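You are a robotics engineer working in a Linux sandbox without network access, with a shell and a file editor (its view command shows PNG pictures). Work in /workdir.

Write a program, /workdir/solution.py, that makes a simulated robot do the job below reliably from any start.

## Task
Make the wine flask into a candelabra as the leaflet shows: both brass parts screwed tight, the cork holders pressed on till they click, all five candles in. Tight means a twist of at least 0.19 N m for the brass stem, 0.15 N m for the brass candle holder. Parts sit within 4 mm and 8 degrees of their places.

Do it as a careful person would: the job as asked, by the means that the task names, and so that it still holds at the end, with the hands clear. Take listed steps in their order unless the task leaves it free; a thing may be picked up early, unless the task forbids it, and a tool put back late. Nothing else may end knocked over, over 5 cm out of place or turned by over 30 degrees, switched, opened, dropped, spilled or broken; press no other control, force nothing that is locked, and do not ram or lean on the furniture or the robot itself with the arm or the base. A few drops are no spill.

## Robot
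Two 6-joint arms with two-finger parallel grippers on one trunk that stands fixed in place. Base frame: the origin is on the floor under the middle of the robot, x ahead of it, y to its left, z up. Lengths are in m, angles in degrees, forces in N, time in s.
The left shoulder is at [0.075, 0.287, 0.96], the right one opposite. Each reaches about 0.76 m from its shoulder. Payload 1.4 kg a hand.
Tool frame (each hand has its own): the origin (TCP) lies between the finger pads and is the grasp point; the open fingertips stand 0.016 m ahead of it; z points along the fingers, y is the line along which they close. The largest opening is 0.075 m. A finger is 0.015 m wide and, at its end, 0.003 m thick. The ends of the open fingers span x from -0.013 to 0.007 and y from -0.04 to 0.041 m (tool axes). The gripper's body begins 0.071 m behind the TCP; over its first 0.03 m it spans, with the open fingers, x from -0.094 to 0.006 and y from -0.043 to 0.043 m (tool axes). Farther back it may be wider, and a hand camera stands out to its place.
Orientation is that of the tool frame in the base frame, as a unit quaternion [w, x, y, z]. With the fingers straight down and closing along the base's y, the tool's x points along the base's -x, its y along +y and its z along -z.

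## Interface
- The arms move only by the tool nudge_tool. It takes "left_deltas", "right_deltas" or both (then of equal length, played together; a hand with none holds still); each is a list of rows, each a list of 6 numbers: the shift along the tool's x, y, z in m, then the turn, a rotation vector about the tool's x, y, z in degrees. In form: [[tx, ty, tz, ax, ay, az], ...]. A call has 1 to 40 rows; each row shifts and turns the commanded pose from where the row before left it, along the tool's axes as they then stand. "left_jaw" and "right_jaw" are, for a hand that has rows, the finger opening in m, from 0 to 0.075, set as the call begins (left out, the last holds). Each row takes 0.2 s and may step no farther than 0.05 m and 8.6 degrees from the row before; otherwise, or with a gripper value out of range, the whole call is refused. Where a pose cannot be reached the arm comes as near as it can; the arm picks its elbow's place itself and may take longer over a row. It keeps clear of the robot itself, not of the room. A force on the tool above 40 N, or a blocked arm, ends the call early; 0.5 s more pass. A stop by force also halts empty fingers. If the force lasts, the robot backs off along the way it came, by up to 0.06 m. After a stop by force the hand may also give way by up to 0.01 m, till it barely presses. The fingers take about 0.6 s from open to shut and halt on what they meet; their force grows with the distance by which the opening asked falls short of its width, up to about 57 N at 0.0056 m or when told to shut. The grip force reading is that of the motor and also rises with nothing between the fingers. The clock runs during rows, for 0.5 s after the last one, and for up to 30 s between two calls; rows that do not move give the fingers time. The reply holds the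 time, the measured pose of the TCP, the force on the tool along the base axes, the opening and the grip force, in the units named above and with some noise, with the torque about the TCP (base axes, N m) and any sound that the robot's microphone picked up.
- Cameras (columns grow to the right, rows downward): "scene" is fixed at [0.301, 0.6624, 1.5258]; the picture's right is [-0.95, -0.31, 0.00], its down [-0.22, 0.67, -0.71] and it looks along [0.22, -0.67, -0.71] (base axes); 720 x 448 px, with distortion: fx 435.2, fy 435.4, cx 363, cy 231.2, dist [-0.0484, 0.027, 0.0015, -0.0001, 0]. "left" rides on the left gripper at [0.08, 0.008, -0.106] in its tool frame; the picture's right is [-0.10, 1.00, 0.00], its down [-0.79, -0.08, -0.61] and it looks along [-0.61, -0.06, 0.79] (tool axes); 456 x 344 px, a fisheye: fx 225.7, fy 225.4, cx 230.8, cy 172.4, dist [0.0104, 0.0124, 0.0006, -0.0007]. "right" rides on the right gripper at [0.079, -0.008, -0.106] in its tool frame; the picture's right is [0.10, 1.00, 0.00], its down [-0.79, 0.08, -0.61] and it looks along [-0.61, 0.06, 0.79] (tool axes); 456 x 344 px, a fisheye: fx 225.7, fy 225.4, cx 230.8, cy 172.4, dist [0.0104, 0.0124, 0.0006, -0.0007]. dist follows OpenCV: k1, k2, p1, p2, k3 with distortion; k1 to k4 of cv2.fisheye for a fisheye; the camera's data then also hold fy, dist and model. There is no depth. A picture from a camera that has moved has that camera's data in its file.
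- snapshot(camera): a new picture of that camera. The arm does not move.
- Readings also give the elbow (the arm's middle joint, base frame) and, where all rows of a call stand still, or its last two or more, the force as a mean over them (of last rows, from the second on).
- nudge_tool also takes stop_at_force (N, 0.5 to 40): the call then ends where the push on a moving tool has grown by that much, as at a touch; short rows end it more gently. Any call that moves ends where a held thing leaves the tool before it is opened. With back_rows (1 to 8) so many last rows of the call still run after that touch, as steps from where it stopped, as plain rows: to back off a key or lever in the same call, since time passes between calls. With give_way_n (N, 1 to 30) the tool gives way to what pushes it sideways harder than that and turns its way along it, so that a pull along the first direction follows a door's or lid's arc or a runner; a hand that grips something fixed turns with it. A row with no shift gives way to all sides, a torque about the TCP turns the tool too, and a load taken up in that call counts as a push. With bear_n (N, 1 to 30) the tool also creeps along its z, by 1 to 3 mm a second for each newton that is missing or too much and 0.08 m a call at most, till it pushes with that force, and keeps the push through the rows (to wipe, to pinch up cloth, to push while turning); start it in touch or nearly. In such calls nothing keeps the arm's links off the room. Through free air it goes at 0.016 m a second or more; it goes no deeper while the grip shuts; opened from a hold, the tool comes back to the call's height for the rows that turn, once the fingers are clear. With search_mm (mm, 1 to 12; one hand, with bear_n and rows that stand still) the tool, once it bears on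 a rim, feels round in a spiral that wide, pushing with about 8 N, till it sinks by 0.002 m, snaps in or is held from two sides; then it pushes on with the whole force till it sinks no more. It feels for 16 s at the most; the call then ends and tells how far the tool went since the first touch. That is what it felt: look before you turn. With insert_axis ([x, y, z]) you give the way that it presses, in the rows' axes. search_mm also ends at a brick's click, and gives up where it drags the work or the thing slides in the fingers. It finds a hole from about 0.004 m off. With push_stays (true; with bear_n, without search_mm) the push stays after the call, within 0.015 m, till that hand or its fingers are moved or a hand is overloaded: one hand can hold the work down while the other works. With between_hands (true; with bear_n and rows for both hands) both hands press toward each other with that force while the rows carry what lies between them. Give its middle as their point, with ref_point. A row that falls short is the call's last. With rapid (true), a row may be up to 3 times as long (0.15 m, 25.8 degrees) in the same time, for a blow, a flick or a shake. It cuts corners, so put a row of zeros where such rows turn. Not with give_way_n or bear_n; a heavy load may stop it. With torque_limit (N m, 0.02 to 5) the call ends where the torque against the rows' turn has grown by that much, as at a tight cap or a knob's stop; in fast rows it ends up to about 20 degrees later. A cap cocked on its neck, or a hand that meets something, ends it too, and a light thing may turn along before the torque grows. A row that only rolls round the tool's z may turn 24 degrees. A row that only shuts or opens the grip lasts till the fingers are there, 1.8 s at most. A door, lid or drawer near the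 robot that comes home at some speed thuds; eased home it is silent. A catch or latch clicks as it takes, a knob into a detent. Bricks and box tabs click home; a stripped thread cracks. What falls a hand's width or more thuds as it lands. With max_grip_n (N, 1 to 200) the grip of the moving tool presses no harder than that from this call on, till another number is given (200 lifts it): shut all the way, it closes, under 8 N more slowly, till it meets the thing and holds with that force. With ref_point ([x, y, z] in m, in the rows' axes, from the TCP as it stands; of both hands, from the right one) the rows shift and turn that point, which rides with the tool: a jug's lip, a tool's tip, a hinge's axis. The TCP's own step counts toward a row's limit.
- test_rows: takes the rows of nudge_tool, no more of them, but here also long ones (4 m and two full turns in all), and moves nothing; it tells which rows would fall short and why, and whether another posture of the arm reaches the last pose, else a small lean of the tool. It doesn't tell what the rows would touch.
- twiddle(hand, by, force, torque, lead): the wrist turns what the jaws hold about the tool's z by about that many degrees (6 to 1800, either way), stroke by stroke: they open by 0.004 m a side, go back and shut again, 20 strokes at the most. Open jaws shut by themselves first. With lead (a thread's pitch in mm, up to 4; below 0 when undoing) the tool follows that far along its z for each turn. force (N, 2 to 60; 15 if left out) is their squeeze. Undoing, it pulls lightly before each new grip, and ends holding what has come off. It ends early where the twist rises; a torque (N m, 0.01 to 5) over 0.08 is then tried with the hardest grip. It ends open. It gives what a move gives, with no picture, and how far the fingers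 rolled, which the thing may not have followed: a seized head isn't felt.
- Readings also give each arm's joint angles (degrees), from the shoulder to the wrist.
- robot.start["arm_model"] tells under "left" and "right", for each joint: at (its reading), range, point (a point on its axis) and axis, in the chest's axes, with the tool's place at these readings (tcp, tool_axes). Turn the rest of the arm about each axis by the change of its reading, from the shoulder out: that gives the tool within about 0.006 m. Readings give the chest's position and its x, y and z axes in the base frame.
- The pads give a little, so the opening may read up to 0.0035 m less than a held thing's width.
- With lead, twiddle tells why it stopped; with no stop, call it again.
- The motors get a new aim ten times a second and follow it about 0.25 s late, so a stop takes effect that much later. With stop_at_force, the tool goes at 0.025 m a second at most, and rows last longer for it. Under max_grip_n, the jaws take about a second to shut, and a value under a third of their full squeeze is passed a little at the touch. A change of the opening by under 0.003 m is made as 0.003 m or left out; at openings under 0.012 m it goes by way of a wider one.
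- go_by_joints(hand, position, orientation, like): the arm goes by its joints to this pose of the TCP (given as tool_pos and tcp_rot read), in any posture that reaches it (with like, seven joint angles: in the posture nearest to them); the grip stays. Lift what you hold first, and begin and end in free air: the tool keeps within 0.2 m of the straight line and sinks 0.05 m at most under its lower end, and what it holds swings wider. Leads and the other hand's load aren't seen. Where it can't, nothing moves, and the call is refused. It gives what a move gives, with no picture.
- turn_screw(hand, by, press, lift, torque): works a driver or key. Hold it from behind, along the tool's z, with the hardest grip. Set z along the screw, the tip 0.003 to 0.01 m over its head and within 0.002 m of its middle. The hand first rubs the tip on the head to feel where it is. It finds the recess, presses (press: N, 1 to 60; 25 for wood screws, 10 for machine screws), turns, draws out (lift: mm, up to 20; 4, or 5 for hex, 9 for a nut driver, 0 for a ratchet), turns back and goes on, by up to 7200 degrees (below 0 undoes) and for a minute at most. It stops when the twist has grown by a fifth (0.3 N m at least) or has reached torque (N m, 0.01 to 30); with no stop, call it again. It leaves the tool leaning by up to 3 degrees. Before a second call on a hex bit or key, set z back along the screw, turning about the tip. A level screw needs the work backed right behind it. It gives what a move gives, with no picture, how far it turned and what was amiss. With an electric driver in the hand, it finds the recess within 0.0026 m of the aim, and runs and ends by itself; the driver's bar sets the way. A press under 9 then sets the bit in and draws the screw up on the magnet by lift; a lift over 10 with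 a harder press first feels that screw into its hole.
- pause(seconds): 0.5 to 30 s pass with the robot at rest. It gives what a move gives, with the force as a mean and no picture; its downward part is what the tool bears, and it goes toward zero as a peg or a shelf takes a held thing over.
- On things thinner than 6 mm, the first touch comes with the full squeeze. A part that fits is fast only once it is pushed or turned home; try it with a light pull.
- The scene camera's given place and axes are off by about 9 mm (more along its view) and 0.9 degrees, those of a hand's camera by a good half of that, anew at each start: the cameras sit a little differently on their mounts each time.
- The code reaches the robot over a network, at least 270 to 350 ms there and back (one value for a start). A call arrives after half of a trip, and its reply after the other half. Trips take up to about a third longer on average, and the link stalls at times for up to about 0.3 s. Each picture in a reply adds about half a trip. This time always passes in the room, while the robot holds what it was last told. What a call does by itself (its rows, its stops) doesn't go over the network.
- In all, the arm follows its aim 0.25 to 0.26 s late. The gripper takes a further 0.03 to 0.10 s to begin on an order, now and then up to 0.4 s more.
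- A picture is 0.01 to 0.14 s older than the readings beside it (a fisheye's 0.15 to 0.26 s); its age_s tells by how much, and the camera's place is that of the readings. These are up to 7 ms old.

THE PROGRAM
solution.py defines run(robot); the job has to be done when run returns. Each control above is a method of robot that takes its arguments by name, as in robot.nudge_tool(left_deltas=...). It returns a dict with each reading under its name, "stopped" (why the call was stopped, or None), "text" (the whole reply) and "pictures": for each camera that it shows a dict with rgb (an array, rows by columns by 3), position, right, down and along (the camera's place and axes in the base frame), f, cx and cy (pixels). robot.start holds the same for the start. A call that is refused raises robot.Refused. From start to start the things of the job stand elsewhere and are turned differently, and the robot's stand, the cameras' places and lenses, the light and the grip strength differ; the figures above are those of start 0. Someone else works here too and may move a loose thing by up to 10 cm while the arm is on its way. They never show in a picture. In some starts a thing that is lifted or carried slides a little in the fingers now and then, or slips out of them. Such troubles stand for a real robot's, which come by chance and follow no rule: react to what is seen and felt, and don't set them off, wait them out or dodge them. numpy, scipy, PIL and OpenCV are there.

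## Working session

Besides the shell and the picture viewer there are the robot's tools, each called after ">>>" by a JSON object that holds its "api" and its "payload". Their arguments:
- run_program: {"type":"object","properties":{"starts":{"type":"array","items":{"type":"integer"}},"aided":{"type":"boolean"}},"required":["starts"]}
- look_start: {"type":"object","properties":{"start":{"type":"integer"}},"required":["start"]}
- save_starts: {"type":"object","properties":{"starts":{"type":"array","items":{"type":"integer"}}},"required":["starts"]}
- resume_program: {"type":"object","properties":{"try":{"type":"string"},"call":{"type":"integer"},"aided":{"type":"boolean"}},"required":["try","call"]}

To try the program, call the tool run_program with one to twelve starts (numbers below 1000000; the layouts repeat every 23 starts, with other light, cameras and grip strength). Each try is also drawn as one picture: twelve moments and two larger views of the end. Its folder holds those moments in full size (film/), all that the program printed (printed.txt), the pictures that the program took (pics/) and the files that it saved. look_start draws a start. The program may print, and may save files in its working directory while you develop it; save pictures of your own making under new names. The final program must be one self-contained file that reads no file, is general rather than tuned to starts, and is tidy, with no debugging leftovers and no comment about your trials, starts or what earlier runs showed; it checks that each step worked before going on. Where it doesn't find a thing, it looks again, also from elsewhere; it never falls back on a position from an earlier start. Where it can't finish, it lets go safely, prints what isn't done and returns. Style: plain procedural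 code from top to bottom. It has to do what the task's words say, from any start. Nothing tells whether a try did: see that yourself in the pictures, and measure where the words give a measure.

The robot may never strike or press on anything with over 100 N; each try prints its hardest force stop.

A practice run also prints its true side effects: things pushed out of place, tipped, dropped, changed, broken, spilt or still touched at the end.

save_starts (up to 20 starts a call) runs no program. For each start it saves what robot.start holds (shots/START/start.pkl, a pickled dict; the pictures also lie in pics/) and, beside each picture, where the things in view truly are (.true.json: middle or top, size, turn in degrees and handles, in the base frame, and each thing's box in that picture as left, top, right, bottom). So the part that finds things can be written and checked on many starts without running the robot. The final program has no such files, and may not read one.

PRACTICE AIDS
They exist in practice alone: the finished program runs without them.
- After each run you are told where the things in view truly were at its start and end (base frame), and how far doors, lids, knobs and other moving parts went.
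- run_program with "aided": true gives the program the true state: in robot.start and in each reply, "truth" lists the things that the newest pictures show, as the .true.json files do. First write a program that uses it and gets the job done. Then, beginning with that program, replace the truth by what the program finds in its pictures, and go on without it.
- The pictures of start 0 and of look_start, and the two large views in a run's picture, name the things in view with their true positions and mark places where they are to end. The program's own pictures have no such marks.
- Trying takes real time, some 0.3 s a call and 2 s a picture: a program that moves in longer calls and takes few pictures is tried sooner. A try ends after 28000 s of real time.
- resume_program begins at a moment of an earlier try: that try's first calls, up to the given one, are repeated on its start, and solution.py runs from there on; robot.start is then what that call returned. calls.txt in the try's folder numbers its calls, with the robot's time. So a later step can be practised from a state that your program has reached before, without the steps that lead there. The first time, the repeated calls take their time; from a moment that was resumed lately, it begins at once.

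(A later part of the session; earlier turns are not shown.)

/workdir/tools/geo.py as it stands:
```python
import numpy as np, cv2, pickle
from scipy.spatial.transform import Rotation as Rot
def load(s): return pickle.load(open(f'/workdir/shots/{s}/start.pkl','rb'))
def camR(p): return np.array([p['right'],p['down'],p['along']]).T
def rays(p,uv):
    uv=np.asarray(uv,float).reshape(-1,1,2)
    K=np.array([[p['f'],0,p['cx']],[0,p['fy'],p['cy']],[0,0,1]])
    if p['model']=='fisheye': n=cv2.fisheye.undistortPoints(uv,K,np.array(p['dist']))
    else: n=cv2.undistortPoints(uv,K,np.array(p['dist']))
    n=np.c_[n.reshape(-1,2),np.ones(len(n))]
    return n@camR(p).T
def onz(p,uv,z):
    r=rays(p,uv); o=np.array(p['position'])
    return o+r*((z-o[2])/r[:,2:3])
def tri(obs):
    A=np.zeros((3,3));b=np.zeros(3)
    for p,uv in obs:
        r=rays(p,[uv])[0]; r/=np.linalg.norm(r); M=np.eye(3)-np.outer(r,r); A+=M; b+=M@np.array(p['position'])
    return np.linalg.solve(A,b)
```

View /workdir/v/b.png

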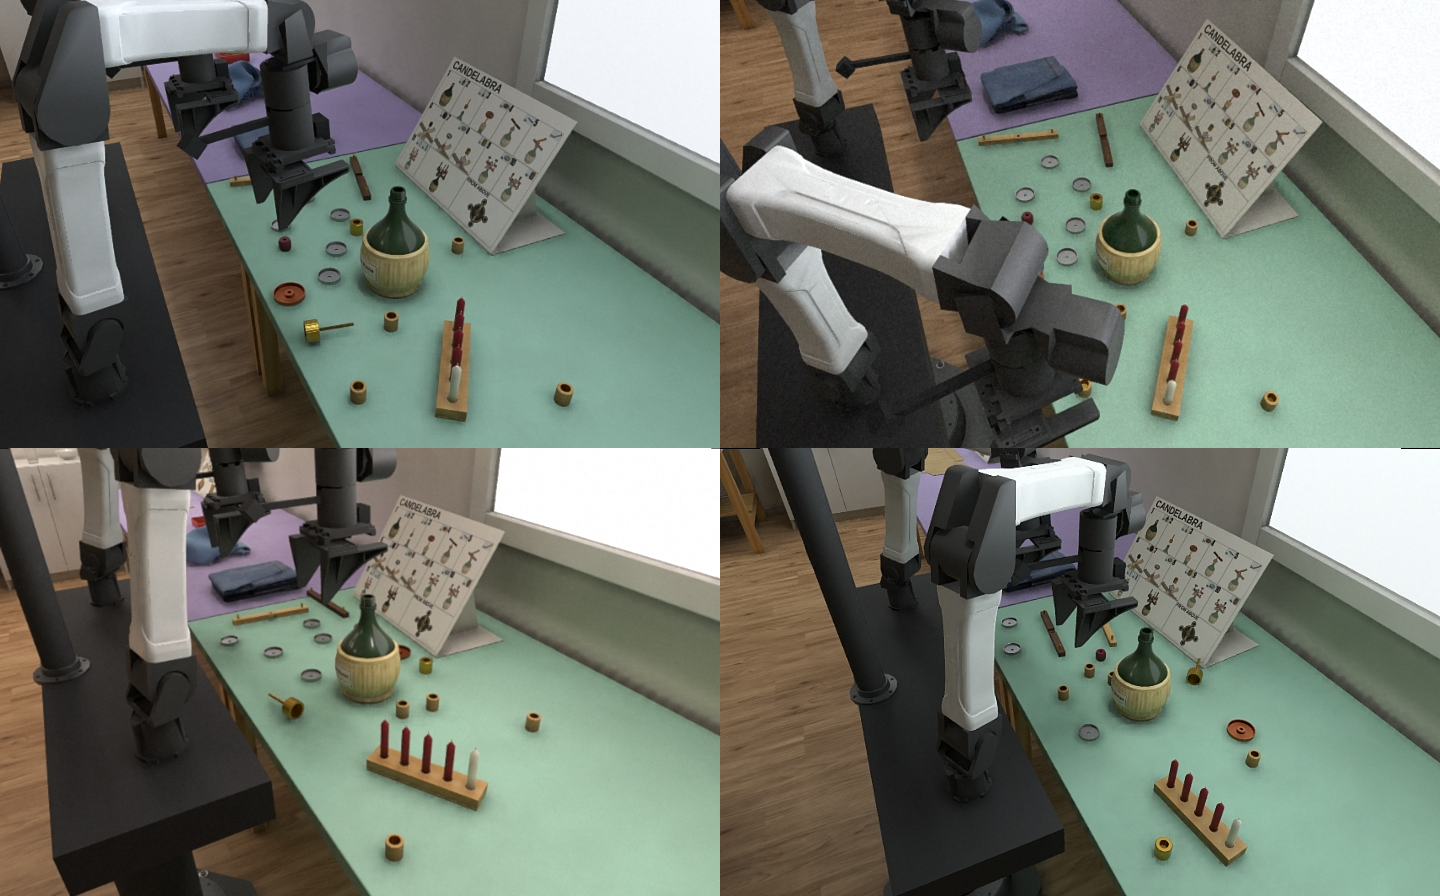

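```bash
cd /workdir; mkdir -p exp; cat > exp/base.py <<'E'
import numpy as np, cv2, pickle, time
from scipy.spatial.transform import Rotation as Rot
np.set_printoptions(precision=4,suppress=True,linewidth=200)
S={}
LOG=[]
DOWN=np.diag([-1.,1,-1])
def rv(v): return Rot.from_rotvec(np.radians(v)).as_matrix()
def vr(R): return np.degrees(Rot.from_matrix(R).as_rotvec())
def ori(yaw=0,pitch=0,roll=0): return rv([0,0,yaw])@rv([0,-pitch,0])@DOWN@rv([0,0,roll])
def pose(h,r=None):
    r=r or S['r']
    return np.array(r[h+'_tool_pos']),Rot.from_quat(r[h+'_tcp_rot'],scalar_first=True).as_matrix()
def init(robot):
    S['robot']=robot;S['r']=robot.start
    S['cmd']={h:pose(h) for h in('left','right')}
    LOG.append(('start',dict(S['cmd']),robot.start))
def note(tag,r):
    if 'left_tool_pos' in r: S['r']=r
    LOG.append((tag,dict(S['cmd']),r)); return r
def show(h,tag=''):
    r=S['r'];p,R=pose(h);c,C=S['cmd'][h]
    print(tag,h[0],'t',r['t'],'p',p,'dp',((p-c)*1000).round(1),'dR',vr(R@C.T).round(1),'F',r[h+'_force'],'M',r[h+'_moment'],'op',r[h+'_opening'],r[h+'_gripper_force'],'q',r[h+'_joint angles'],r['stopped'])
def rows_to(h,p,R,step=0.03,turn=7):
    c,C=S['cmd'][h]
    w=vr(C.T@R);n=int(max(1,np.ceil(np.linalg.norm(p-c)/step),np.ceil(np.linalg.norm(w)/turn)))
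    return [list((C@rv(w*i/n)).T@(p-c)/n)+list(w/n) for i in range(n)]
def move(h,p,R=None,step=0.03,turn=7,still=0,tag='',jaw=None,quiet=False,**kw):
    p=np.array(p,float);R=S['cmd'][h][1] if R is None else R
    rows=rows_to(h,p,R,step,turn)+[[0]*6]*still
    if jaw is not None: kw[h+'_jaw']=jaw
    for i in range(0,len(rows),40):
        r=S['robot'].nudge_tool(**{h+'_deltas':[[float(x) for x in q] for q in rows[i:i+40]]},**kw)
    S['cmd'][h]=(p,R)
    note('move '+tag,r)
    if not quiet or r['stopped']: show(h,tag)
    return r
def snap(c,tag=''):
    return note('snap '+tag,S['robot'].snapshot(camera=c))
def dump():
    pickle.dump(LOG,open('log.pkl','wb'))
E
cat > exp/e1.py <<'E'
def run(robot):
    init(robot)
    try:
        h='left'
        t=time.time()
        r=move(h,S['cmd'][h][0],tag='zero');print(r['text'],r.keys(),list(r['pictures']),time.time()-t)
        move(h,S['cmd'][h][0],tag='zero')
        move(h,[0.45,0.2,1.05],ori(),tag='a')
        for i in range(3): move(h,S['cmd'][h][0],tag='zero')
        r=snap(h);print(r['text'],r.keys())
        print(robot.test_rows(left_deltas=[[-0.5,0,0,0,0,0]]))
        R=ori(0,42)
        for z,x,ys in((0.95,0.91,(0.17,0.035,-0.1)),(0.87,0.865,(0.0,0.08,0.17)),(0.80,0.825,(0.15,0.0))):
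            for y in ys:
                cam=np.array([x,y,z])-0.19*np.array([0.866,0,-0.5])
                move(h,cam-R@np.array([0.08,0.008,-0.106]),R,still=1)
                snap(h)
        snap('scene')
    finally: dump()
E
cat exp/base.py exp/e1.py > solution.py
```

```text
(no output)
```

>>> {"api": "run_program", "payload": {"starts": [0], "aided": true}}

```text
start 0: the program ran to its end; ended at 25 s after 25 calls; force stops 0; side effects: none; picture: runs/003_start0/film.png
truly, at the start (base frame, m): copper drip pan middle [0.374, -0.107, 0.745], turned -138.0 degrees; wooden bead middle [0.416, 0.035, 0.752], turned 34.0 degrees; dark arm middle [0.676, 0.232, 0.753], turned 75.0 degrees; pale arm middle [0.478, 0.315, 0.753], turned -13.0 degrees; tin drip dish middle [0.434, 0.115, 0.744], turned -112.0 degrees; red candle middle [0.588, -0.328, 0.787], turned -126.0 degrees; tin drip dish middle [0.565, 0.098, 0.744], turned -101.0 degrees; red candle middle [0.567, -0.357, 0.787], turned -126.0 degrees; tin drip dish middle [0.507, -0.015, 0.744], turned 17.0 degrees; red candle middle [0.545, -0.386, 0.787], turned -126.0 degrees; tin drip dish middle [0.522, 0.201, 0.744], turned 104.0 degrees; red candle middle [0.524, -0.415, 0.787], turned -126.0 degrees; tin drip dish middle [0.46, -0.09, 0.744], turned 11.0 degrees; white candle middle [0.503, -0.444, 0.787], turned -126.0 degrees; brass stem middle [0.401, -0.23, 0.758], turned -12.0 degrees; brass candle holder middle [0.571, 0.027, 0.754], turned -132.0 degrees
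truly, at the end (base frame, m): copper drip pan middle [0.374, -0.107, 0.745], turned -138.0 degrees; wooden bead middle [0.416, 0.035, 0.752], turned 34.0 degrees; dark arm middle [0.676, 0.232, 0.753], turned 75.0 degrees; pale arm middle [0.478, 0.315, 0.753], turned -13.0 degrees; tin drip dish middle [0.434, 0.115, 0.744], turned -112.0 degrees; red candle middle [0.588, -0.328, 0.787], turned -126.0 degrees; tin drip dish middle [0.565, 0.098, 0.744], turned -101.0 degrees; red candle middle [0.567, -0.357, 0.787], turned -126.0 degrees; tin drip dish middle [0.507, -0.015, 0.744], turned 17.0 degrees; red candle middle [0.545, -0.386, 0.787], turned -126.0 degrees; tin drip dish middle [0.522, 0.201, 0.744], turned 104.0 degrees; red candle middle [0.524, -0.415, 0.787], turned -126.0 degrees; tin drip dish middle [0.46, -0.09, 0.744], turned 11.0 degrees; white candle middle [0.503, -0.444, 0.787], turned -126.0 degrees; brass stem middle [0.401, -0.23, 0.758], turned -12.0 degrees; brass candle holder middle [0.571, 0.027, 0.754], turned -132.0 degrees
red candle', 'centre': [0.545, -0.386, 0.787], 'size': [0.013, 0.013, 0.085], 'yaw': -126.0, 'tilt': 0, 'foot_top_z': [0.745, 0.83]}, {'name': 'tin drip dish', 'centre': [0.522, 0.201, 0.744], 'size': [0.044, 0.044, 0.009], 'yaw': 104.0, 'tilt': 0, 'foot_top_z': [0.74, 0.749]}, {'name': 'red candle', 'centre': [0.524, -0.415, 0.787], 'size': [0.013, 0.013, 0.085], 'yaw': -126.0, 'tilt': 0, 'foot_top_z': [0.745, 0.83]}, {'name': 'tin drip dish', 'centre': [0.46, -0.09, 0.744], 'size': [0.044, 0.044, 0.009], 'yaw': 11.0, 'tilt': 0, 'foot_top_z': [0.74, 0.749]}, {'name': 'white candle', 'centre': [0.503, -0.444, 0.787], 'size': [0.013, 0.013, 0.085], 'yaw': -126.0, 'tilt': 0, 'foot_top_z': [0.745, 0.83]}, {'name':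 'brass stem', 'centre': [0.401, -0.23, 0.758], 'size': [0.036, 0.036, 0.082], 'yaw': -12.0, 'tilt': 90, 'foot_top_z': [0.74, 0.776]}, {'name': 'brass candle holder', 'centre': [0.571, 0.027, 0.754], 'size': [0.028, 0.028, 0.028], 'yaw': -132.0, 'tilt': 0, 'foot_top_z': [0.74, 0.768]}], 'pictures': {}}
 l t 9.5 p [0.4834 0.0852 1.0119] dp [-392.4  -76.8   -7.9] dR [-1.8 23.8 -1.1] F [3.2, -1.7, 2.2] M [-0.06, 0.06, 0.04] op 0.075 0.1 q [26.8, 49.6, 0.0, 25.0, 88.2, 96.2, 25.5] None
 l t 11.1 p [0.4843 0.0841 1.0137] dp [-391.5   57.1   -6.1] dR [-1.8 23.4 -1.1] F [-5.4, 4.0, -1.8] M [-0.04, -0.01, -0.02] op 0.075 0.0 q [27.0, 49.7, 0.0, 24.4, 88.2, 96.5, 25.6] None
 l t 12.5 p [0.4822 0.0759 1.0114] dp [-393.6  183.9   -8.4] dR [-1.4 23.1 -1.9] F [-4.0, 3.8, -1.3] M [-0.02, -0.03, -0.08] op 0.075 0.1 q [28.1, 50.3, 0.0, 23.8, 88.2, 96.8, 25.7] None
 l t 15.1 p [0.4123 0.1735 0.9436] dp [-418.5  181.5    3.8] dR [-0.1 24.5  0.1] F [6.2, -3.1, 1.2] M [0.05, 0.07, 0.11] op 0.075 0.1 q [20.2, 16.5, 0.0, 93.4, 53.7, 95.9, 19.3] None
 l t 17.2 p [0.4119 0.2561 0.9427] dp [-418.9  184.1    2.9] dR [-0.5 24.8  0.4] F [6.0, -1.2, 1.8] M [0.07, 0.08, 0.11] op 0.075 0.0 q [7.1, 12.1, 0.0, 99.1, 51.6, 91.8, 7.3] None
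 l t 19.2 p [0.4103 0.3462 0.9428] dp [-420.5  184.2    3. ] dR [-0.8 24.6  0.4] F [-0.4, -0.1, -0.1] M [0.03, 0.06, 0.07] op 0.075 0.1 q [-8.0, 11.8, 0.0, 99.5, 51.5, 87.1, -6.9] None
 l t 21.3 p [0.3474 0.3273 0.8943] dp [-443.4  185.3   24.5] dR [-0.7 25.  -1.4] F [4.1, 1.4, 0.6] M [0.05, 0.06, -0.05] op 0.075 0.0 q [-6.1, 1.0, 0.0, 122.9, 39.3, 87.0, -6.7] None
 l t 23.7 p [0.3453 0.1752 0.8988] dp [-445.5  183.2   29. ] dR [-1.2 23.2 -2.4] F [-3.6, 2.5, -2.2] M [-0.05, -0.03, -0.11] op 0.075 0.0 q [23.6, 3.8, 0.0, 119.1, 39.0, 95.4, 20.9] None
```

```bash
cd /workdir; ls -R runs/003_start0 | head -60; cut -c1-700 runs/003_start0/printed.txt; cat runs/003_start0/calls.txt | cut -c1-200
```

```text
runs/003_start0:
calls.txt
film
film.png
log.pkl
pics
printed.txt
solution.py

runs/003_start0/film:
00_0s.png
01_5s.png
02_5s.png
03_11s.png
04_11s.png
05_17s.png
06_17s.png
07_24s.png
08_24s.png
09_24s.png
10_24s.png
11_25s.png

runs/003_start0/pics:
000_left.json
000_left.png
000_right.json
000_right.png
000_scene.json
000_scene.png
008_left.json
008_left.png
011_left.json
011_left.png
014_left.json
014_left.png
016_left.json
016_left.png
018_left.json
018_left.png
021_left.json
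021_left.png
023_left.json
023_left.png
025_left.json
025_left.png
028_left.json
028_left.png
029_scene.json
029_scene.png
zero l t 0.9 p [0.2597 0.0769 1.0142] dp [-0.1 -0.2  0. ] dR [0. 0. 0.] F [1.2, 0.2, 0.4] M [0.01, -0.04, -0.03] op 0.075 0.0 q [42.2, 13.2, 0.0, 82.0, 84.5, 89.3, 41.1] None
t: 0.9
left_tool_pos: [0.2597, 0.0769, 1.0142]
left_tcp_rot: [-0.003, 0.009, 1.0, -0.006]
left_force: [1.2, 0.2, 0.4]
left_mean force: [-0.26, -0.24, 0.1]
left_moment: [0.01, -0.04, -0.03]
left_opening: 0.075
left_gripper_force: 0.0
left_joint angles: [42.2, 13.2, 0.0, 82.0, 84.5, 89.3, 41.1]
left_elbow: [0.12, 0.246, 1.217]
right_tool_pos: [0.2422, -0.4851, 1.0106]
right_tcp_rot: [-0.005, 0.005, 1.0, -0.002]
right_force: [-0.2, 0.5, 0.6]
right_mean force: [-0.3, 0.23, -0.12]
right_moment: [-0.01, 0.02, 0.01]
right_opening: 0.075
right_gripper_force: 0.0
right_joint angles: [-39.1, 5.1, 0.0, 92.4, 82.8, 90.5, -38.5]
right_elbow: [0.0942, -0.327, 1.223]
left joints allow a turn about the tool's z of: [170.0, -70.0]
chest position: [0.0001, 0.0001, 0.9599]
chest axes: [[1.0, 0.0, 0.0], [0.0, 1.0, 0.0], [0.0, 0.0, 1.0]] dict_keys(['stopped', 'text', 't', 'left_tool_pos', 'left_tcp_rot', 'left_force', 'left_mean force', 'left_moment', 'left_opening', 'left_gripper_force', 'left_joint angles', 'left_elbow', 'right_tool_pos', 'right_tcp_rot', 'right_force', 'right_mean force', 'right_moment', 'right_opening', 'right_gripper_force', 'right_joint angles', 'right_elbow', "left joints allow a turn about the tool's z of", 'chest position', 'chest axes', 'truth', 'pictures']) [] 0.3490869998931885
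zero l t 1.9 p [0.2597 0.0769 1.0142] dp [-0.1 -0.2  0. ] dR [0. 0. 0.] F [0.0, -1.0, -0.5] M [-0.02, 0.0, 0.01] op 0.075 0.1 q [42.2, 13.2, 0.0, 82.0, 84.5, 89.3, 41.1] None
a l t 3.2 p [0.3073 0.1077 1.0225] dp [-142.7  -92.3  -27.5] dR [-1.1 -0.6  0.3] F [-6.4, 3.7, -4.3] M [-0.07, -0.08, 0.05] op 0.075 0.0 q [33.1, 17.0, 0.0, 75.2, 86.8, 89.4, 33.4] None
zero l t 4.2 p [0.3069 0.1081 1.0226] dp [-143.1  -91.9  -27.4] dR [-1.  -0.5  0. ] F [-5.8, 3.4, -4.0] M [-0.07, -0.07, 0.09] op 0.075 0.0 q [33.1, 17.0, 0.0, 75.2, 86.9, 89.4, 33.2] None
zero l t 5.2 p [0.3069 0.1081 1.0226] dp [-143.1  -91.9  -27.4] dR [-1.  -0.5  0. ] F [-5.5, 2.5, -4.6] M [-0.07, -0.06, 0.08] op 0.075 0.1 q [33.1, 17.0, 0.0, 75.2, 86.9, 89.4, 33.2] None
zero l t 6.2 p [0.3069 0.1081 1.0226] dp [-143.1  -91.9  -27.4] dR [-1.  -0.5  0. ] F [-5.8, 3.6, -4.2] M [-0.07, -0.06, 0.06] op 0.075 0.0 q [33.1, 17.0, 0.0, 75.2, 86.9, 89.4, 33.2] None
taken dict_keys(['stopped', 'text', 'taken', 'truth', 'pictures'])
{'stopped': None, 'text': 'left hand would fall short: row 1 (row 1: joint 4 at its end (1 is at the shoulder); short by 0.491 m and 0.0 degrees; no clear posture reaches the last pose from here)', 'left hand would fall short': 'row 1 (row 1: joint 4 at its end (1 is at the shoulder); short by 0.491 m and 0.0 degrees; no clear posture reaches the last pose from here)', 'truth': [{'name': 'copper drip pan', 'centre': [0.374, -0.107, 0.745], 'size': [0.058, 0.058, 0.01], 'yaw': -138.0, 'tilt': 0, 'foot_top_z': [0.74, 0.75]}, {'name': 'wooden bead', 'centre': [0.416, 0.035, 0.752], 'size': [0.026, 0.026, 0.024], 'yaw': 34.0, 'tilt': 0, 'foot_top_z': [0.74, 0.764]}, {'name': 'dark arm', 'centre'
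 l t 9.5 p [0.4834 0.0852 1.0119] dp [-392.4  -76.8   -7.9] dR [-1.8 23.8 -1.1] F [3.2, -1.7, 2.2] M [-0.06, 0.06, 0.04] op 0.075 0.1 q [26.8, 49.6, 0.0, 25.0, 88.2, 96.2, 25.5] None
 l t 11.1 p [0.4843 0.0841 1.0137] dp [-391.5   57.1   -6.1] dR [-1.8 23.4 -1.1] F [-5.4, 4.0, -1.8] M [-0.04, -0.01, -0.02] op 0.075 0.0 q [27.0, 49.7, 0.0, 24.4, 88.2, 96.5, 25.6] None
 l t 12.5 p [0.4822 0.0759 1.0114] dp [-393.6  183.9   -8.4] dR [-1.4 23.1 -1.9] F [-4.0, 3.8, -1.3] M [-0.02, -0.03, -0.08] op 0.075 0.1 q [28.1, 50.3, 0.0, 23.8, 88.2, 96.8, 25.7] None
 l t 15.1 p [0.4123 0.1735 0.9436] dp [-418.5  181.5    3.8] dR [-0.1 24.5  0.1] F [6.2, -3.1, 1.2] M [0.05, 0.07, 0.11] op 0.075 0.1 q [20.2, 16.5, 0.0, 93.4, 53.7, 95.9, 19.3] None
 l t 17.2 p [0.4119 0.2561 0.9427] dp [-418.9  184.1    2.9] dR [-0.5 24.8  0.4] F [6.0, -1.2, 1.8] M [0.07, 0.08, 0.11] op 0.075 0.0 q [7.1, 12.1, 0.0, 99.1, 51.6, 91.8, 7.3] None
 l t 19.2 p [0.4103 0.3462 0.9428] dp [-420.5  184.2    3. ] dR [-0.8 24.6  0.4] F [-0.4, -0.1, -0.1] M [0.03, 0.06, 0.07] op 0.075 0.1 q [-8.0, 11.8, 0.0, 99.5, 51.5, 87.1, -6.9] None
 l t 21.3 p [0.3474 0.3273 0.8943] dp [-443.4  185.3   24.5] dR [-0.7 25.  -1.4] F [4.1, 1.4, 0.6] M [0.05, 0.06, -0.05] op 0.075 0.0 q [-6.1, 1.0, 0.0, 122.9, 39.3, 87.0, -6.7] None
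 l t 23.7 p [0.3453 0.1752 0.8988] dp [-445.5  183.2   29. ] dR [-1.2 23.2 -2.4] F [-3.6, 2.5, -2.2] M [-0.05, -0.03, -0.11] op 0.075 0.0 q [23.6, 3.8, 0.0, 119.1, 39.0, 95.4, 20.9] None
1 0.9 s nudge_tool
2 1.9 s nudge_tool
3 3.2 s nudge_tool
4 4.2 s nudge_tool
5 5.2 s nudge_tool
6 6.2 s nudge_tool
7 6.5 s snapshot
8 7.0 s test_rows
9 9.5 s nudge_tool
10 9.8 s snapshot
11 11.1 s nudge_tool
12 11.3 s snapshot
13 12.5 s nudge_tool
14 12.8 s snapshot
15 15.1 s nudge_tool
16 15.4 s snapshot
17 17.2 s nudge_tool
18 17.5 s snapshot
19 19.2 s nudge_tool
20 19.6 s snapshot
21 21.3 s nudge_tool
22 21.6 s snapshot
23 23.7 s nudge_tool
24 24.0 s snapshot
25 24.4 s snapshot
```

```bash
cd /workdir; python3 -c "
import sys;sys.path.insert(0,'tools')
from geo import *
np.set_printoptions(precision=4,suppress=True,linewidth=200)
def rv(v): return Rot.from_rotvec(np.radians(v)).as_matrix()
for h in('left','right'):
  acc=[]
  for s in range(23):
    d=load(s); m=d['arm_model'][h]
    q=np.array([0,0,0,90,0,90,0.])
    R=np.eye(3);t=np.zeros(3);out=[]
    for i in range(7):
        a=np.array(m['axis'][i]);p=np.array(m['point'][i])
        out.append(np.r_[R@p+t,R@a])
        Q=rv(a*(q[i]-m['at'][i])); t=t+R@(p-Q@p); R=R@Q
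    T=R@np.array(m['tool_axes']).T
    out.append(np.r_[R@m['tcp']+t,T[:,2]]);out.append(np.r_[T[:,0],T[:,1]])
    acc.append(out)
  print(h);print(np.mean(acc,0));print(np.std(acc,0).max(1))
"
```

```text
left
[[ 0.06    0.3    -0.0409  0.      0.     -1.    ]
 [ 0.08    0.3    -0.      0.      1.      0.    ]
 [ 0.08    0.3    -0.      0.      0.      0.    ]
 [ 0.08    0.3     0.264   0.      1.      0.    ]
 [ 0.325   0.3     0.324   0.      1.     -0.    ]
 [ 0.399   0.3     0.3635  0.     -0.      1.    ]
 [ 0.4343  0.3     0.324  -1.      0.      0.    ]
 [ 0.5653  0.3     0.28    1.     -0.     -0.    ]
 [-0.     -0.     -1.      0.      1.     -0.    ]]
[0.     0.0001 0.     0.0001 0.0001 0.0001 0.0001 0.0001 0.0001]
right
[[ 0.06   -0.3    -0.0409  0.      0.      1.    ]
 [ 0.08   -0.3     0.     -0.      1.      0.    ]
 [ 0.08   -0.3    -0.      0.      0.      0.    ]
 [ 0.08   -0.3     0.264  -0.      1.     -0.    ]
 [ 0.325  -0.3     0.324  -0.      1.      0.    ]
 [ 0.399  -0.3     0.3635  0.      0.     -1.    ]
 [ 0.4343 -0.3     0.324   1.      0.      0.    ]
 [ 0.5653 -0.3     0.28    1.      0.      0.    ]
 [ 0.      0.     -1.     -0.      1.      0.    ]]
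[0.     0.0001 0.     0.0001 0.0001 0.0001 0.0001 0.0001 0.0001]
```

```bash
cd /workdir; cat > exp/kin.py <<'E'
LIM=np.array([[-148,173],[-88,118],[2,175],[-88,88],[2,178],[-118,118.]])
SG={'left':-1.,'right':1.}
def fk(h,q,full=False):
    s=SG[h];B=np.array([0.06,-0.3*s,0.96])
    R=rv([0,0,s*q[0]]);p0=B+R@[0.02,0,0]
    R=R@rv([0,q[1],0]);p1=p0+R@[0,0,0.264]
    R=R@rv([0,q[2]-90,0]);p2=p1+R@[0.245,0,0.06]
    R=R@rv([0,q[3],0]);p3=p2+R@[0.074,0,0]
    R=R@rv([0,0,-s*(q[4]-90)])@rv([s*q[5],0,0])
    p=p3+R@[0.1663,0,-0.044];T=R@np.array([[0,0,1],[0,1,0],[-1,0,0.]])
    return (p,T,[p0,p1,p2,p3]) if full else (p,T)
def ik(h,p,T):
    s=SG[h];W=p-T@np.array([0.044,0,0.1663])-np.array([0.06,-0.3*s,0.96])
    a1=np.arctan2(W[1],W[0]);R1=rv([0,0,np.degrees(a1)]);A=R1.T@T
    z=A[:,2];a5=np.arcsin(np.clip(z[1],-1,1));th=np.arctan2(-z[2],z[0])
    y=(rv([0,np.degrees(th),0])@rv([0,0,np.degrees(a5)])).T@A[:,1];a6=np.arctan2(y[2],y[1])
    u=np.hypot(W[0],W[1])-0.02-0.074*np.cos(th);v=W[2]+0.074*np.sin(th)
    L1=0.264;L2=np.hypot(0.245,0.06);c=(u*u+v*v-L1*L1-L2*L2)/(2*L1*L2)
    e=np.arccos(np.clip(c,-1,1));a2=np.arctan2(u,v)-np.arctan2(L2*np.sin(e),L1+L2*np.cos(e))
    a3=e+np.arctan2(0.06,0.245)
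    q=np.degrees([s*a1,a2,a3,th-a2-a3+np.pi/2,np.pi/2-s*a5,s*a6])
    m=min((q-LIM[:,0]).min(),(LIM[:,1]-q).min(),np.degrees(e)-15 if c<1 else -15-100*(c-1))
    return q,m
E
cat exp/base.py exp/kin.py > tools/kk.py; python3 -c "
import sys;sys.path.insert(0,'tools')
from geo import *
from kk import *
d=load(0)
for h in ('left','right'):
    p,R=pose(h,d);q,m=ik(h,p,R);print(q,m,d[h+'_joint angles'],fk(h,q)[0],p)
for z,x,ys in((0.95,0.91,(0.17,0.035,-0.1)),(0.87,0.865,(-0.1,0.035,0.17)),(0.80,0.825,(0.15,0.03,-0.1))):
  for y in ys:
    for h,yaw in(('left',-10),('right',10)):
      R=ori(yaw,35)
      cam=np.array([x,y,z])-0.2*(R@np.array([-0.25,0,0.97]))
      p=cam-R@np.array([0.08,0.008,-0.106])
      print(h,p,*ik(h,p,R))
"
```

```text
[42.1652 13.259  82.0066 84.5344 89.2578 41.1352] 3.465591117153423 [42.2, 13.2, 0.0, 82.0, 84.5, 89.3, 41.2] [0.2598 0.0771 1.0142] [0.2598 0.0771 1.0142]
[-39.0562   4.9542  92.5641  82.6956  90.4657 -38.4824] 5.3043653663955155 [-39.1, 5.1, 0.0, 92.4, 82.8, 90.5, -38.5] [ 0.2424 -0.485   1.0105] [ 0.2424 -0.485   1.0105]
left [0.8831 0.1666 1.0393] [ 9.1436 67.0599 13.7608 64.1823 89.5088 -0.7015] -263.79816133746476
right [0.8859 0.1576 1.0393] [ 30.2367  69.917   13.7608  63.0179 101.4434  16.8035] -397.9943560960323
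left [0.8831 0.0316 1.0393] [18.6497 67.9582 13.7608 63.5883 94.9486  7.1031] -299.8451647816824
right [0.8859 0.0226 1.0393] [22.1444 68.5139 13.7608 63.3322 96.9306  9.9972] -324.7314902162053
left [ 0.8831 -0.1034  1.0393] [27.2055 69.2696 13.7608 63.1921 99.7683 14.2332] -362.40196144063356
right [ 0.8859 -0.1124  1.0393] [13.01   67.4333 13.7608 63.8431 91.7259  2.4664] -278.04616398928465
left [ 0.8381 -0.1034  0.9593] [ 28.6431  73.6694  13.7608  59.0069 100.5653  15.4488] -284.7071751551312
right [ 0.8409 -0.1124  0.9593] [13.7903 72.0013 13.7608 59.2968 92.173   3.1063] -200.4336725644742
left [0.8381 0.0316 0.9593] [19.7282 72.4881 13.7608 59.14   95.5618  7.9941] -222.3412555288356
right [0.8409 0.0226 0.9593] [23.3794 72.9901 13.7608 58.9863 97.627  11.0253] -246.9715095093803
left [0.8381 0.1666 0.9593] [ 9.7048 71.6565 13.7608 59.5831 89.8307 -0.2418] -186.40431320038832
right [0.8409 0.1576 0.9593] [ 31.7649  74.2389  13.7608  58.9647 102.2795  18.1106] -320.02623771973543
left [0.7981 0.1466 0.8893] [11.8878 76.5324 13.7608 54.7214 91.0827  1.5466] -132.1331465583404
right [0.8009 0.1376 0.8893] [ 32.0533  78.4057  13.7608  54.8508 102.4366  18.3582] -249.0648656370338
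left [0.7981 0.0266 0.8893] [21.1599 77.1809 13.7608 54.5705 96.3738  9.1797] -166.13008955523708
right [0.8009 0.0176 0.8893] [24.2432 77.5234 13.7608 54.5517 98.1127 11.7464] -186.50375187944502
left [ 0.7981 -0.1034  0.8893] [ 30.0425  78.107   13.7608  54.7952 101.3367  16.638 ] -226.4701200396575
right [ 0.8009 -0.1124  0.8893] [14.5651 76.7425 13.7608 54.5822 92.6166  3.7421] -142.30847571091482
```

```bash
cd /workdir; cat >> exp/kin.py <<'E'
def jmove(h,p,R,still=1,rate=1.0,**kw):
    """joint-space interpolated move"""
    p=np.array(p,float);q0,_=ik(h,*S['cmd'][h]);q1,m=ik(h,p,R)
    assert m>0,(q1,m)
    n=max(1,int(np.abs(q1-q0).max()/(8*rate)))
    while True:
        P=[S['cmd'][h]]+[fk(h,q0+(q1-q0)*i/n) for i in range(1,n)]+[(p,R)]
        rows=[np.r_[a[1].T@(b[0]-a[0]),vr(a[1].T@b[1])] for a,b in zip(P,P[1:])]
        if max(np.linalg.norm(r[:3]) for r in rows)<0.04*rate and max(np.linalg.norm(r[3:]) for r in rows)<8*rate: break
        n+=1
    rows=[r.tolist() for r in rows]+[[0.]*6]*still
    tag=kw.pop('tag','')
    if 'jaw' in kw: kw[h+'_jaw']=kw.pop('jaw')
    for i in range(0,len(rows),40): r=S['robot'].nudge_tool(**{h+'_deltas':rows[i:i+40]},**kw)
    S['cmd'][h]=(p,R);note('move '+tag,r);show(h,tag);return r
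E
cat > exp/e1.py <<'E'
def views():
    out=[]
    n=np.array([0.866,0,-0.5])
    for z,x,ys in((0.95,0.91,(0.17,0.05,-0.1)),(0.87,0.865,(0.17,0.05,-0.1)),(0.79,0.82,(0.19,0.07,-0.1))):
        for y in ys:
            h='left' if y>0 else 'right';best=None
            yaw=np.degrees(np.arctan2(y+0.3*SG[h],x-0.06))
            for pitch in range(40,100,5):
                for dist in np.arange(0.17,0.4,0.01):
                    R=ori(yaw,pitch);cam=np.array([x,y,z])-dist*(R@np.array([-0.3,0,0.954]))
                    p=cam-R@np.array([0.08,0,-0.106])
                    if ik(h,p,R)[1]>3 and (np.array([0.79,0,0.74])-p)@n>0.05 and cam[2]>0.83 and p[2]>0.82:
                        if best is None or dist<best[0]: best=(dist,h,p,R,pitch)
                        break
            out.append(best)
    return out
def run(robot):
    init(robot)
    try:
        for hh in('left','right'):
            home=S['cmd'][hh]
            jmove(hh,[0.5,-0.3*SG[hh],1.15],ori(0,75))
            for dist,h,p,R,pitch in views():
                if h==hh and (h=='left' or p[2]>0.9 and False):
                    jmove(h,p,R,still=2);snap(h)
            if hh=='right':
                jmove(hh,[0.78,-0.12,1.1],ori(14,75),still=2);snap(hh)
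            jmove(hh,[0.5,-0.3*SG[hh],1.15],ori(0,75))
            jmove(hh,[0.25,-0.45*SG[hh],1.0],ori(0,0))
        snap('scene')
    finally: dump()
if __name__=='__main__':
    for v in views(): print(v[0],v[1],v[2],v[4])
E
cat exp/base.py exp/kin.py exp/e1.py > solution.py; python3 solution.py
```

```text
0.21000000000000005 left [0.8167 0.1843 0.967 ] 90
0.23000000000000007 left [0.8007 0.0822 0.9511] 95
0.22000000000000006 right [ 0.8081 -0.124   0.9549] 95
0.17 left [0.8122 0.1785 0.9038] 85
0.21000000000000005 left [0.7791 0.0767 0.9031] 80
0.20000000000000004 right [ 0.7873 -0.1193  0.9044] 80
0.20000000000000004 left [0.7572 0.1991 0.8497] 60
0.22000000000000006 left [0.7406 0.094  0.8541] 60
0.21000000000000005 right [ 0.7492 -0.1186  0.8519] 60
```

```bash
cd /workdir; sed -i 's/\[0.78,-0.12,1.1\],ori(14,75)/[0.78,-0.12,1.03],ori(14,80)/' exp/e1.py; cat exp/base.py exp/kin.py exp/e1.py > solution.py; python3 -c "
from solution import *
print(ik('right',np.array([0.78,-0.12,1.03]),ori(14,80)))"
```

```text
(array([14.0459, 72.5455, 13.7608, 13.6937, 90.0452,  0.008 ]), np.float64(-15.553257335550317))
```

>>> {"api": "run_program", "payload": {"starts": [0]}}

```text
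start 0: the program crashed; ended at 29 s after 16 calls; force stops 0; side effects: none; picture: runs/004_start0/film.png
truly, at the start (base frame, m): copper drip pan middle [0.374, -0.107, 0.745], turned -138.0 degrees; wooden bead middle [0.416, 0.035, 0.752], turned 34.0 degrees; dark arm middle [0.676, 0.232, 0.753], turned 75.0 degrees; pale arm middle [0.478, 0.315, 0.753], turned -13.0 degrees; tin drip dish middle [0.434, 0.115, 0.744], turned -112.0 degrees; red candle middle [0.588, -0.328, 0.787], turned -126.0 degrees; tin drip dish middle [0.565, 0.098, 0.744], turned -101.0 degrees; red candle middle [0.567, -0.357, 0.787], turned -126.0 degrees; tin drip dish middle [0.507, -0.015, 0.744], turned 17.0 degrees; red candle middle [0.545, -0.386, 0.787], turned -126.0 degrees; tin drip dish middle [0.522, 0.201, 0.744], turned 104.0 degrees; red candle middle [0.524, -0.415, 0.787], turned -126.0 degrees; tin drip dish middle [0.46, -0.09, 0.744], turned 11.0 degrees; white candle middle [0.503, -0.444, 0.787], turned -126.0 degrees; brass stem middle [0.401, -0.23, 0.758], turned -12.0 degrees; brass candle holder middle [0.571, 0.027, 0.754], turned -132.0 degrees
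truly, at the end (base frame, m): copper drip pan middle [0.374, -0.107, 0.745], turned -138.0 degrees; wooden bead middle [0.416, 0.035, 0.752], turned 34.0 degrees; dark arm middle [0.676, 0.232, 0.753], turned 75.0 degrees; pale arm middle [0.478, 0.315, 0.753], turned -13.0 degrees; tin drip dish middle [0.434, 0.115, 0.744], turned -112.0 degrees; red candle middle [0.588, -0.328, 0.787], turned -126.0 degrees; tin drip dish middle [0.565, 0.098, 0.744], turned -101.0 degrees; red candle middle [0.567, -0.357, 0.787], turned -126.0 degrees; tin drip dish middle [0.507, -0.015, 0.744], turned 17.0 degrees; red candle middle [0.545, -0.386, 0.787], turned -126.0 degrees; tin drip dish middle [0.522, 0.201, 0.744], turned 104.0 degrees; red candle middle [0.524, -0.415, 0.787], turned -126.0 degrees; tin drip dish middle [0.46, -0.09, 0.744], turned 11.0 degrees; white candle middle [0.503, -0.444, 0.787], turned -126.0 degrees; brass stem middle [0.401, -0.23, 0.758], turned -12.0 degrees; brass candle holder middle [0.571, 0.027, 0.754], turned -132.0 degrees
 l t 3.3 p [0.5013 0.295  1.1477] dp [ 1.3 -5.  -2.3] dR [-1.1  1.3 -0. ] F [4.3, -1.9, 2.9] M [-0.08, 0.1, 0.03] op 0.075 0.1 q [0.6, -10.2, 0.0, 105.4, 11.1, 90.2, 1.2] None
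 l t 6.8 p [0.8142 0.1889 0.9659] dp [-2.5  4.6 -1.1] dR [-0.4  1.7  0.5] F [-10.3, 2.1, 1.1] M [-0.08, 0.11, -0.01] op 0.075 0.0 q [8.4, 72.7, 0.0, 36.2, -17.3, 90.2, 0.7] None
 l t 9.1 p [0.7986 0.0802 0.9594] dp [-2.1 -2.   8.3] dR [-0.5  1.  -0.2] F [-5.2, 2.2, 1.5] M [0.0, 0.16, 0.0] op 0.075 0.1 q [16.5, 77.3, 0.0, 33.9, -25.4, 90.1, 0.8] None
 l t 11.3 p [0.8147 0.1789 0.9273] dp [ 2.5  0.4 23.5] dR [-1.2 -2.6  0.2] F [4.1, -0.6, 0.6] M [-0.03, -0.1, 0.04] op 0.075 0.0 q [9.1, 76.7, 0.0, 36.3, -20.8, 90.1, 0.7] None
 l t 13.8 p [0.7776 0.0734 0.8875] dp [ -1.5  -3.3 -15.6] dR [-0.7  0.7 -0.1] F [11.1, -3.8, -2.2] M [-0.1, -0.09, 0.01] op 0.075 0.0 q [17.5, 76.3, 0.0, 38.4, -14.3, 90.0, 0.8] None
 l t 16.2 p [0.758  0.1989 0.8314] dp [  0.8  -0.2 -18.3] dR [-0.4  0.8  0.4] F [11.8, -1.4, -3.2] M [-0.07, -0.11, 0.05] op 0.075 0.1 q [8.2, 73.4, 0.0, 40.3, 7.1, 90.0, 0.6] None
 l t 18.5 p [0.7393 0.0905 0.8479] dp [-1.3 -3.5 -6.2] dR [-0.6  0.5 -0. ] F [-8.0, 2.3, -1.3] M [-0.07, -0.06, 0.02] op 0.075 0.1 q [17.1, 74.4, 0.0, 34.7, 11.1, 89.9, 0.7] None
 l t 22.7 p [0.5044 0.2986 1.1591] dp [ 4.4 -1.4  9.1] dR [-0.5 -1.5  0.1] F [3.6, -0.9, 2.0] M [-0.02, -0.1, 0.04] op 0.075 0.1 q [0.2, -10.6, 0.0, 105.6, 8.5, 90.2, 0.6] None
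 l t 25.9 p [0.2496 0.4483 1.0009] dp [-0.4 -1.7  0.9] dR [ 0.6 -0.3  0.6] F [-3.6, -3.9, -3.4] M [0.06, -0.05, 0.08] op 0.075 0.0 q [-32.3, 0.5, 0.0, 99.2, 79.6, 90.3, -31.7] None
 r t 29.3 p [ 0.5023 -0.3015  1.1453] dp [ 2.3 -1.5 -4.7] dR [-0.5  1.7  0.6] F [4.1, -1.6, 2.9] M [-0.05, 0.09, 0.07] op 0.075 0.1 q [-0.5, -9.7, 0.0, 105.2, 11.3, 89.0, -0.8] None
Traceback (most recent call last):
  File "solution.py", line 105, in run
    jmove(hh,[0.78,-0.12,1.03],ori(14,80),still=2);snap(hh)
    ~~~~~^^^^^^^^^^^^^^^^^^^^^^^^^^^^^^^^^^^^^^^^^
  File "solution.py", line 67, in jmove
    assert m>0,(q1,m)
           ^^^
AssertionError: (array([14.0459, 72.5455, 13.7608, 13.6937, 90.0452,  0.008 ]), np.float64(-15.553257335550317))
```

```bash
cd /workdir; cat > tools/sheet.py <<'E'
import sys,glob,pickle,numpy as np,cv2
def lastrun(): return sorted(glob.glob('/workdir/runs/*'))[-1]
def rundir(a): return lastrun() if a=='-' else sorted(glob.glob(f'/workdir/runs/{int(a):03d}_*'))[0]
def pics(d):
    L=pickle.load(open(d+'/log.pkl','rb'))
    return [(t,c,p) for t,_,r in L[1:] for c,p in r.get('pictures',{}).items()]
def sheet(ims,cols,out='/workdir/v/a.png'):
    H=max(i.shape[0] for i in ims);W=max(i.shape[1] for i in ims)
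    A=np.zeros((H*((len(ims)+cols-1)//cols),W*cols,3),np.uint8)
    for k,i in enumerate(ims): A[k//cols*H:k//cols*H+i.shape[0],k%cols*W:k%cols*W+i.shape[1]]=i
    cv2.imwrite(out,A[:,:,::-1])
if __name__=='__main__':
    P=pics(rundir(sys.argv[1]));sel=eval(sys.argv[2]) if sys.argv[2]!='all' else range(len(P));sc=float(sys.argv[3]);cols=int(sys.argv[4])
    crop=eval(sys.argv[5]) if len(sys.argv)>5 else None
    ims=[]
    for k in sel:
        t,c,p=P[k];im=np.array(p['rgb'])
        if crop: im=im[crop[1]:crop[3],crop[0]:crop[2]]
        elif c=='scene' and any(P[j][1]!='scene' for j in sel): im=cv2.resize(im,(456,284),interpolation=cv2.INTER_AREA)
        im=cv2.resize(im,None,fx=sc,fy=sc,interpolation=cv2.INTER_CUBIC if sc>1 else cv2.INTER_AREA)
        cv2.putText(im,f'{k} {c} {t[5:]}',(3,12),0,0.45,(255,255,0),1);ims.append(im)
    sheet(ims,cols);print(len(P))
E
python3 tools/sheet.py - "[0,1,2,3,4,6]" 2 2
```

```text
Traceback (most recent call last):
  File "/workdir/tools/sheet.py", line 17, in <module>
    t,c,p=P[k];im=np.array(p['rgb'])
          ~^^^
IndexError: list index out of range
```

View /workdir/v/a.png

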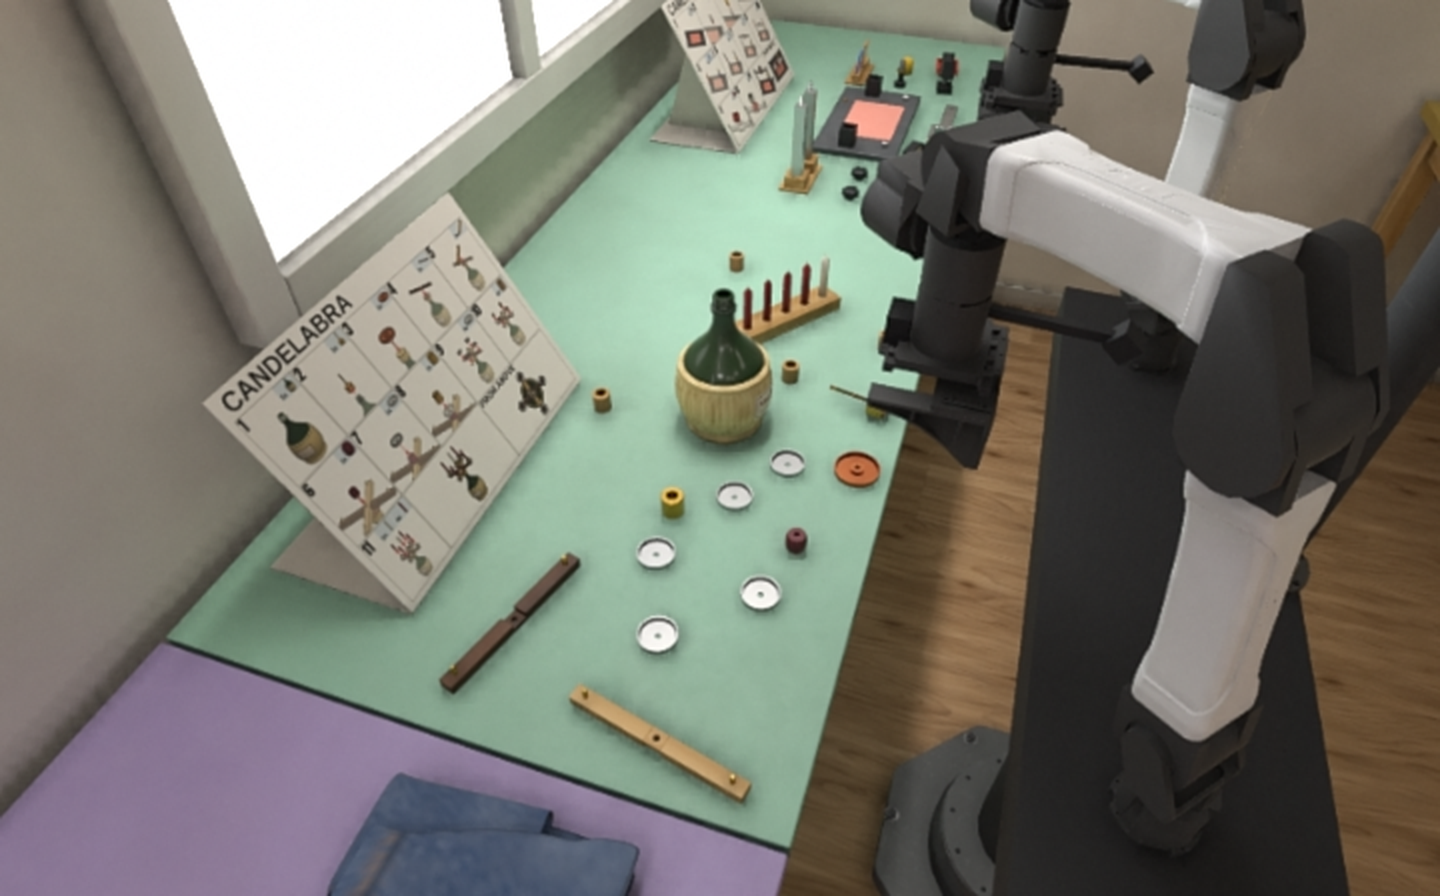

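```bash
cd /workdir; python3 tools/sheet.py - "[0,1,2,3,4,5]" 2 2 "(0,0,456,240)"; python3 -c "
import cv2;a=cv2.imread('v/a.png');cv2.imwrite('v/a.png',a[::-1,::-1])"
```

```text
6
```

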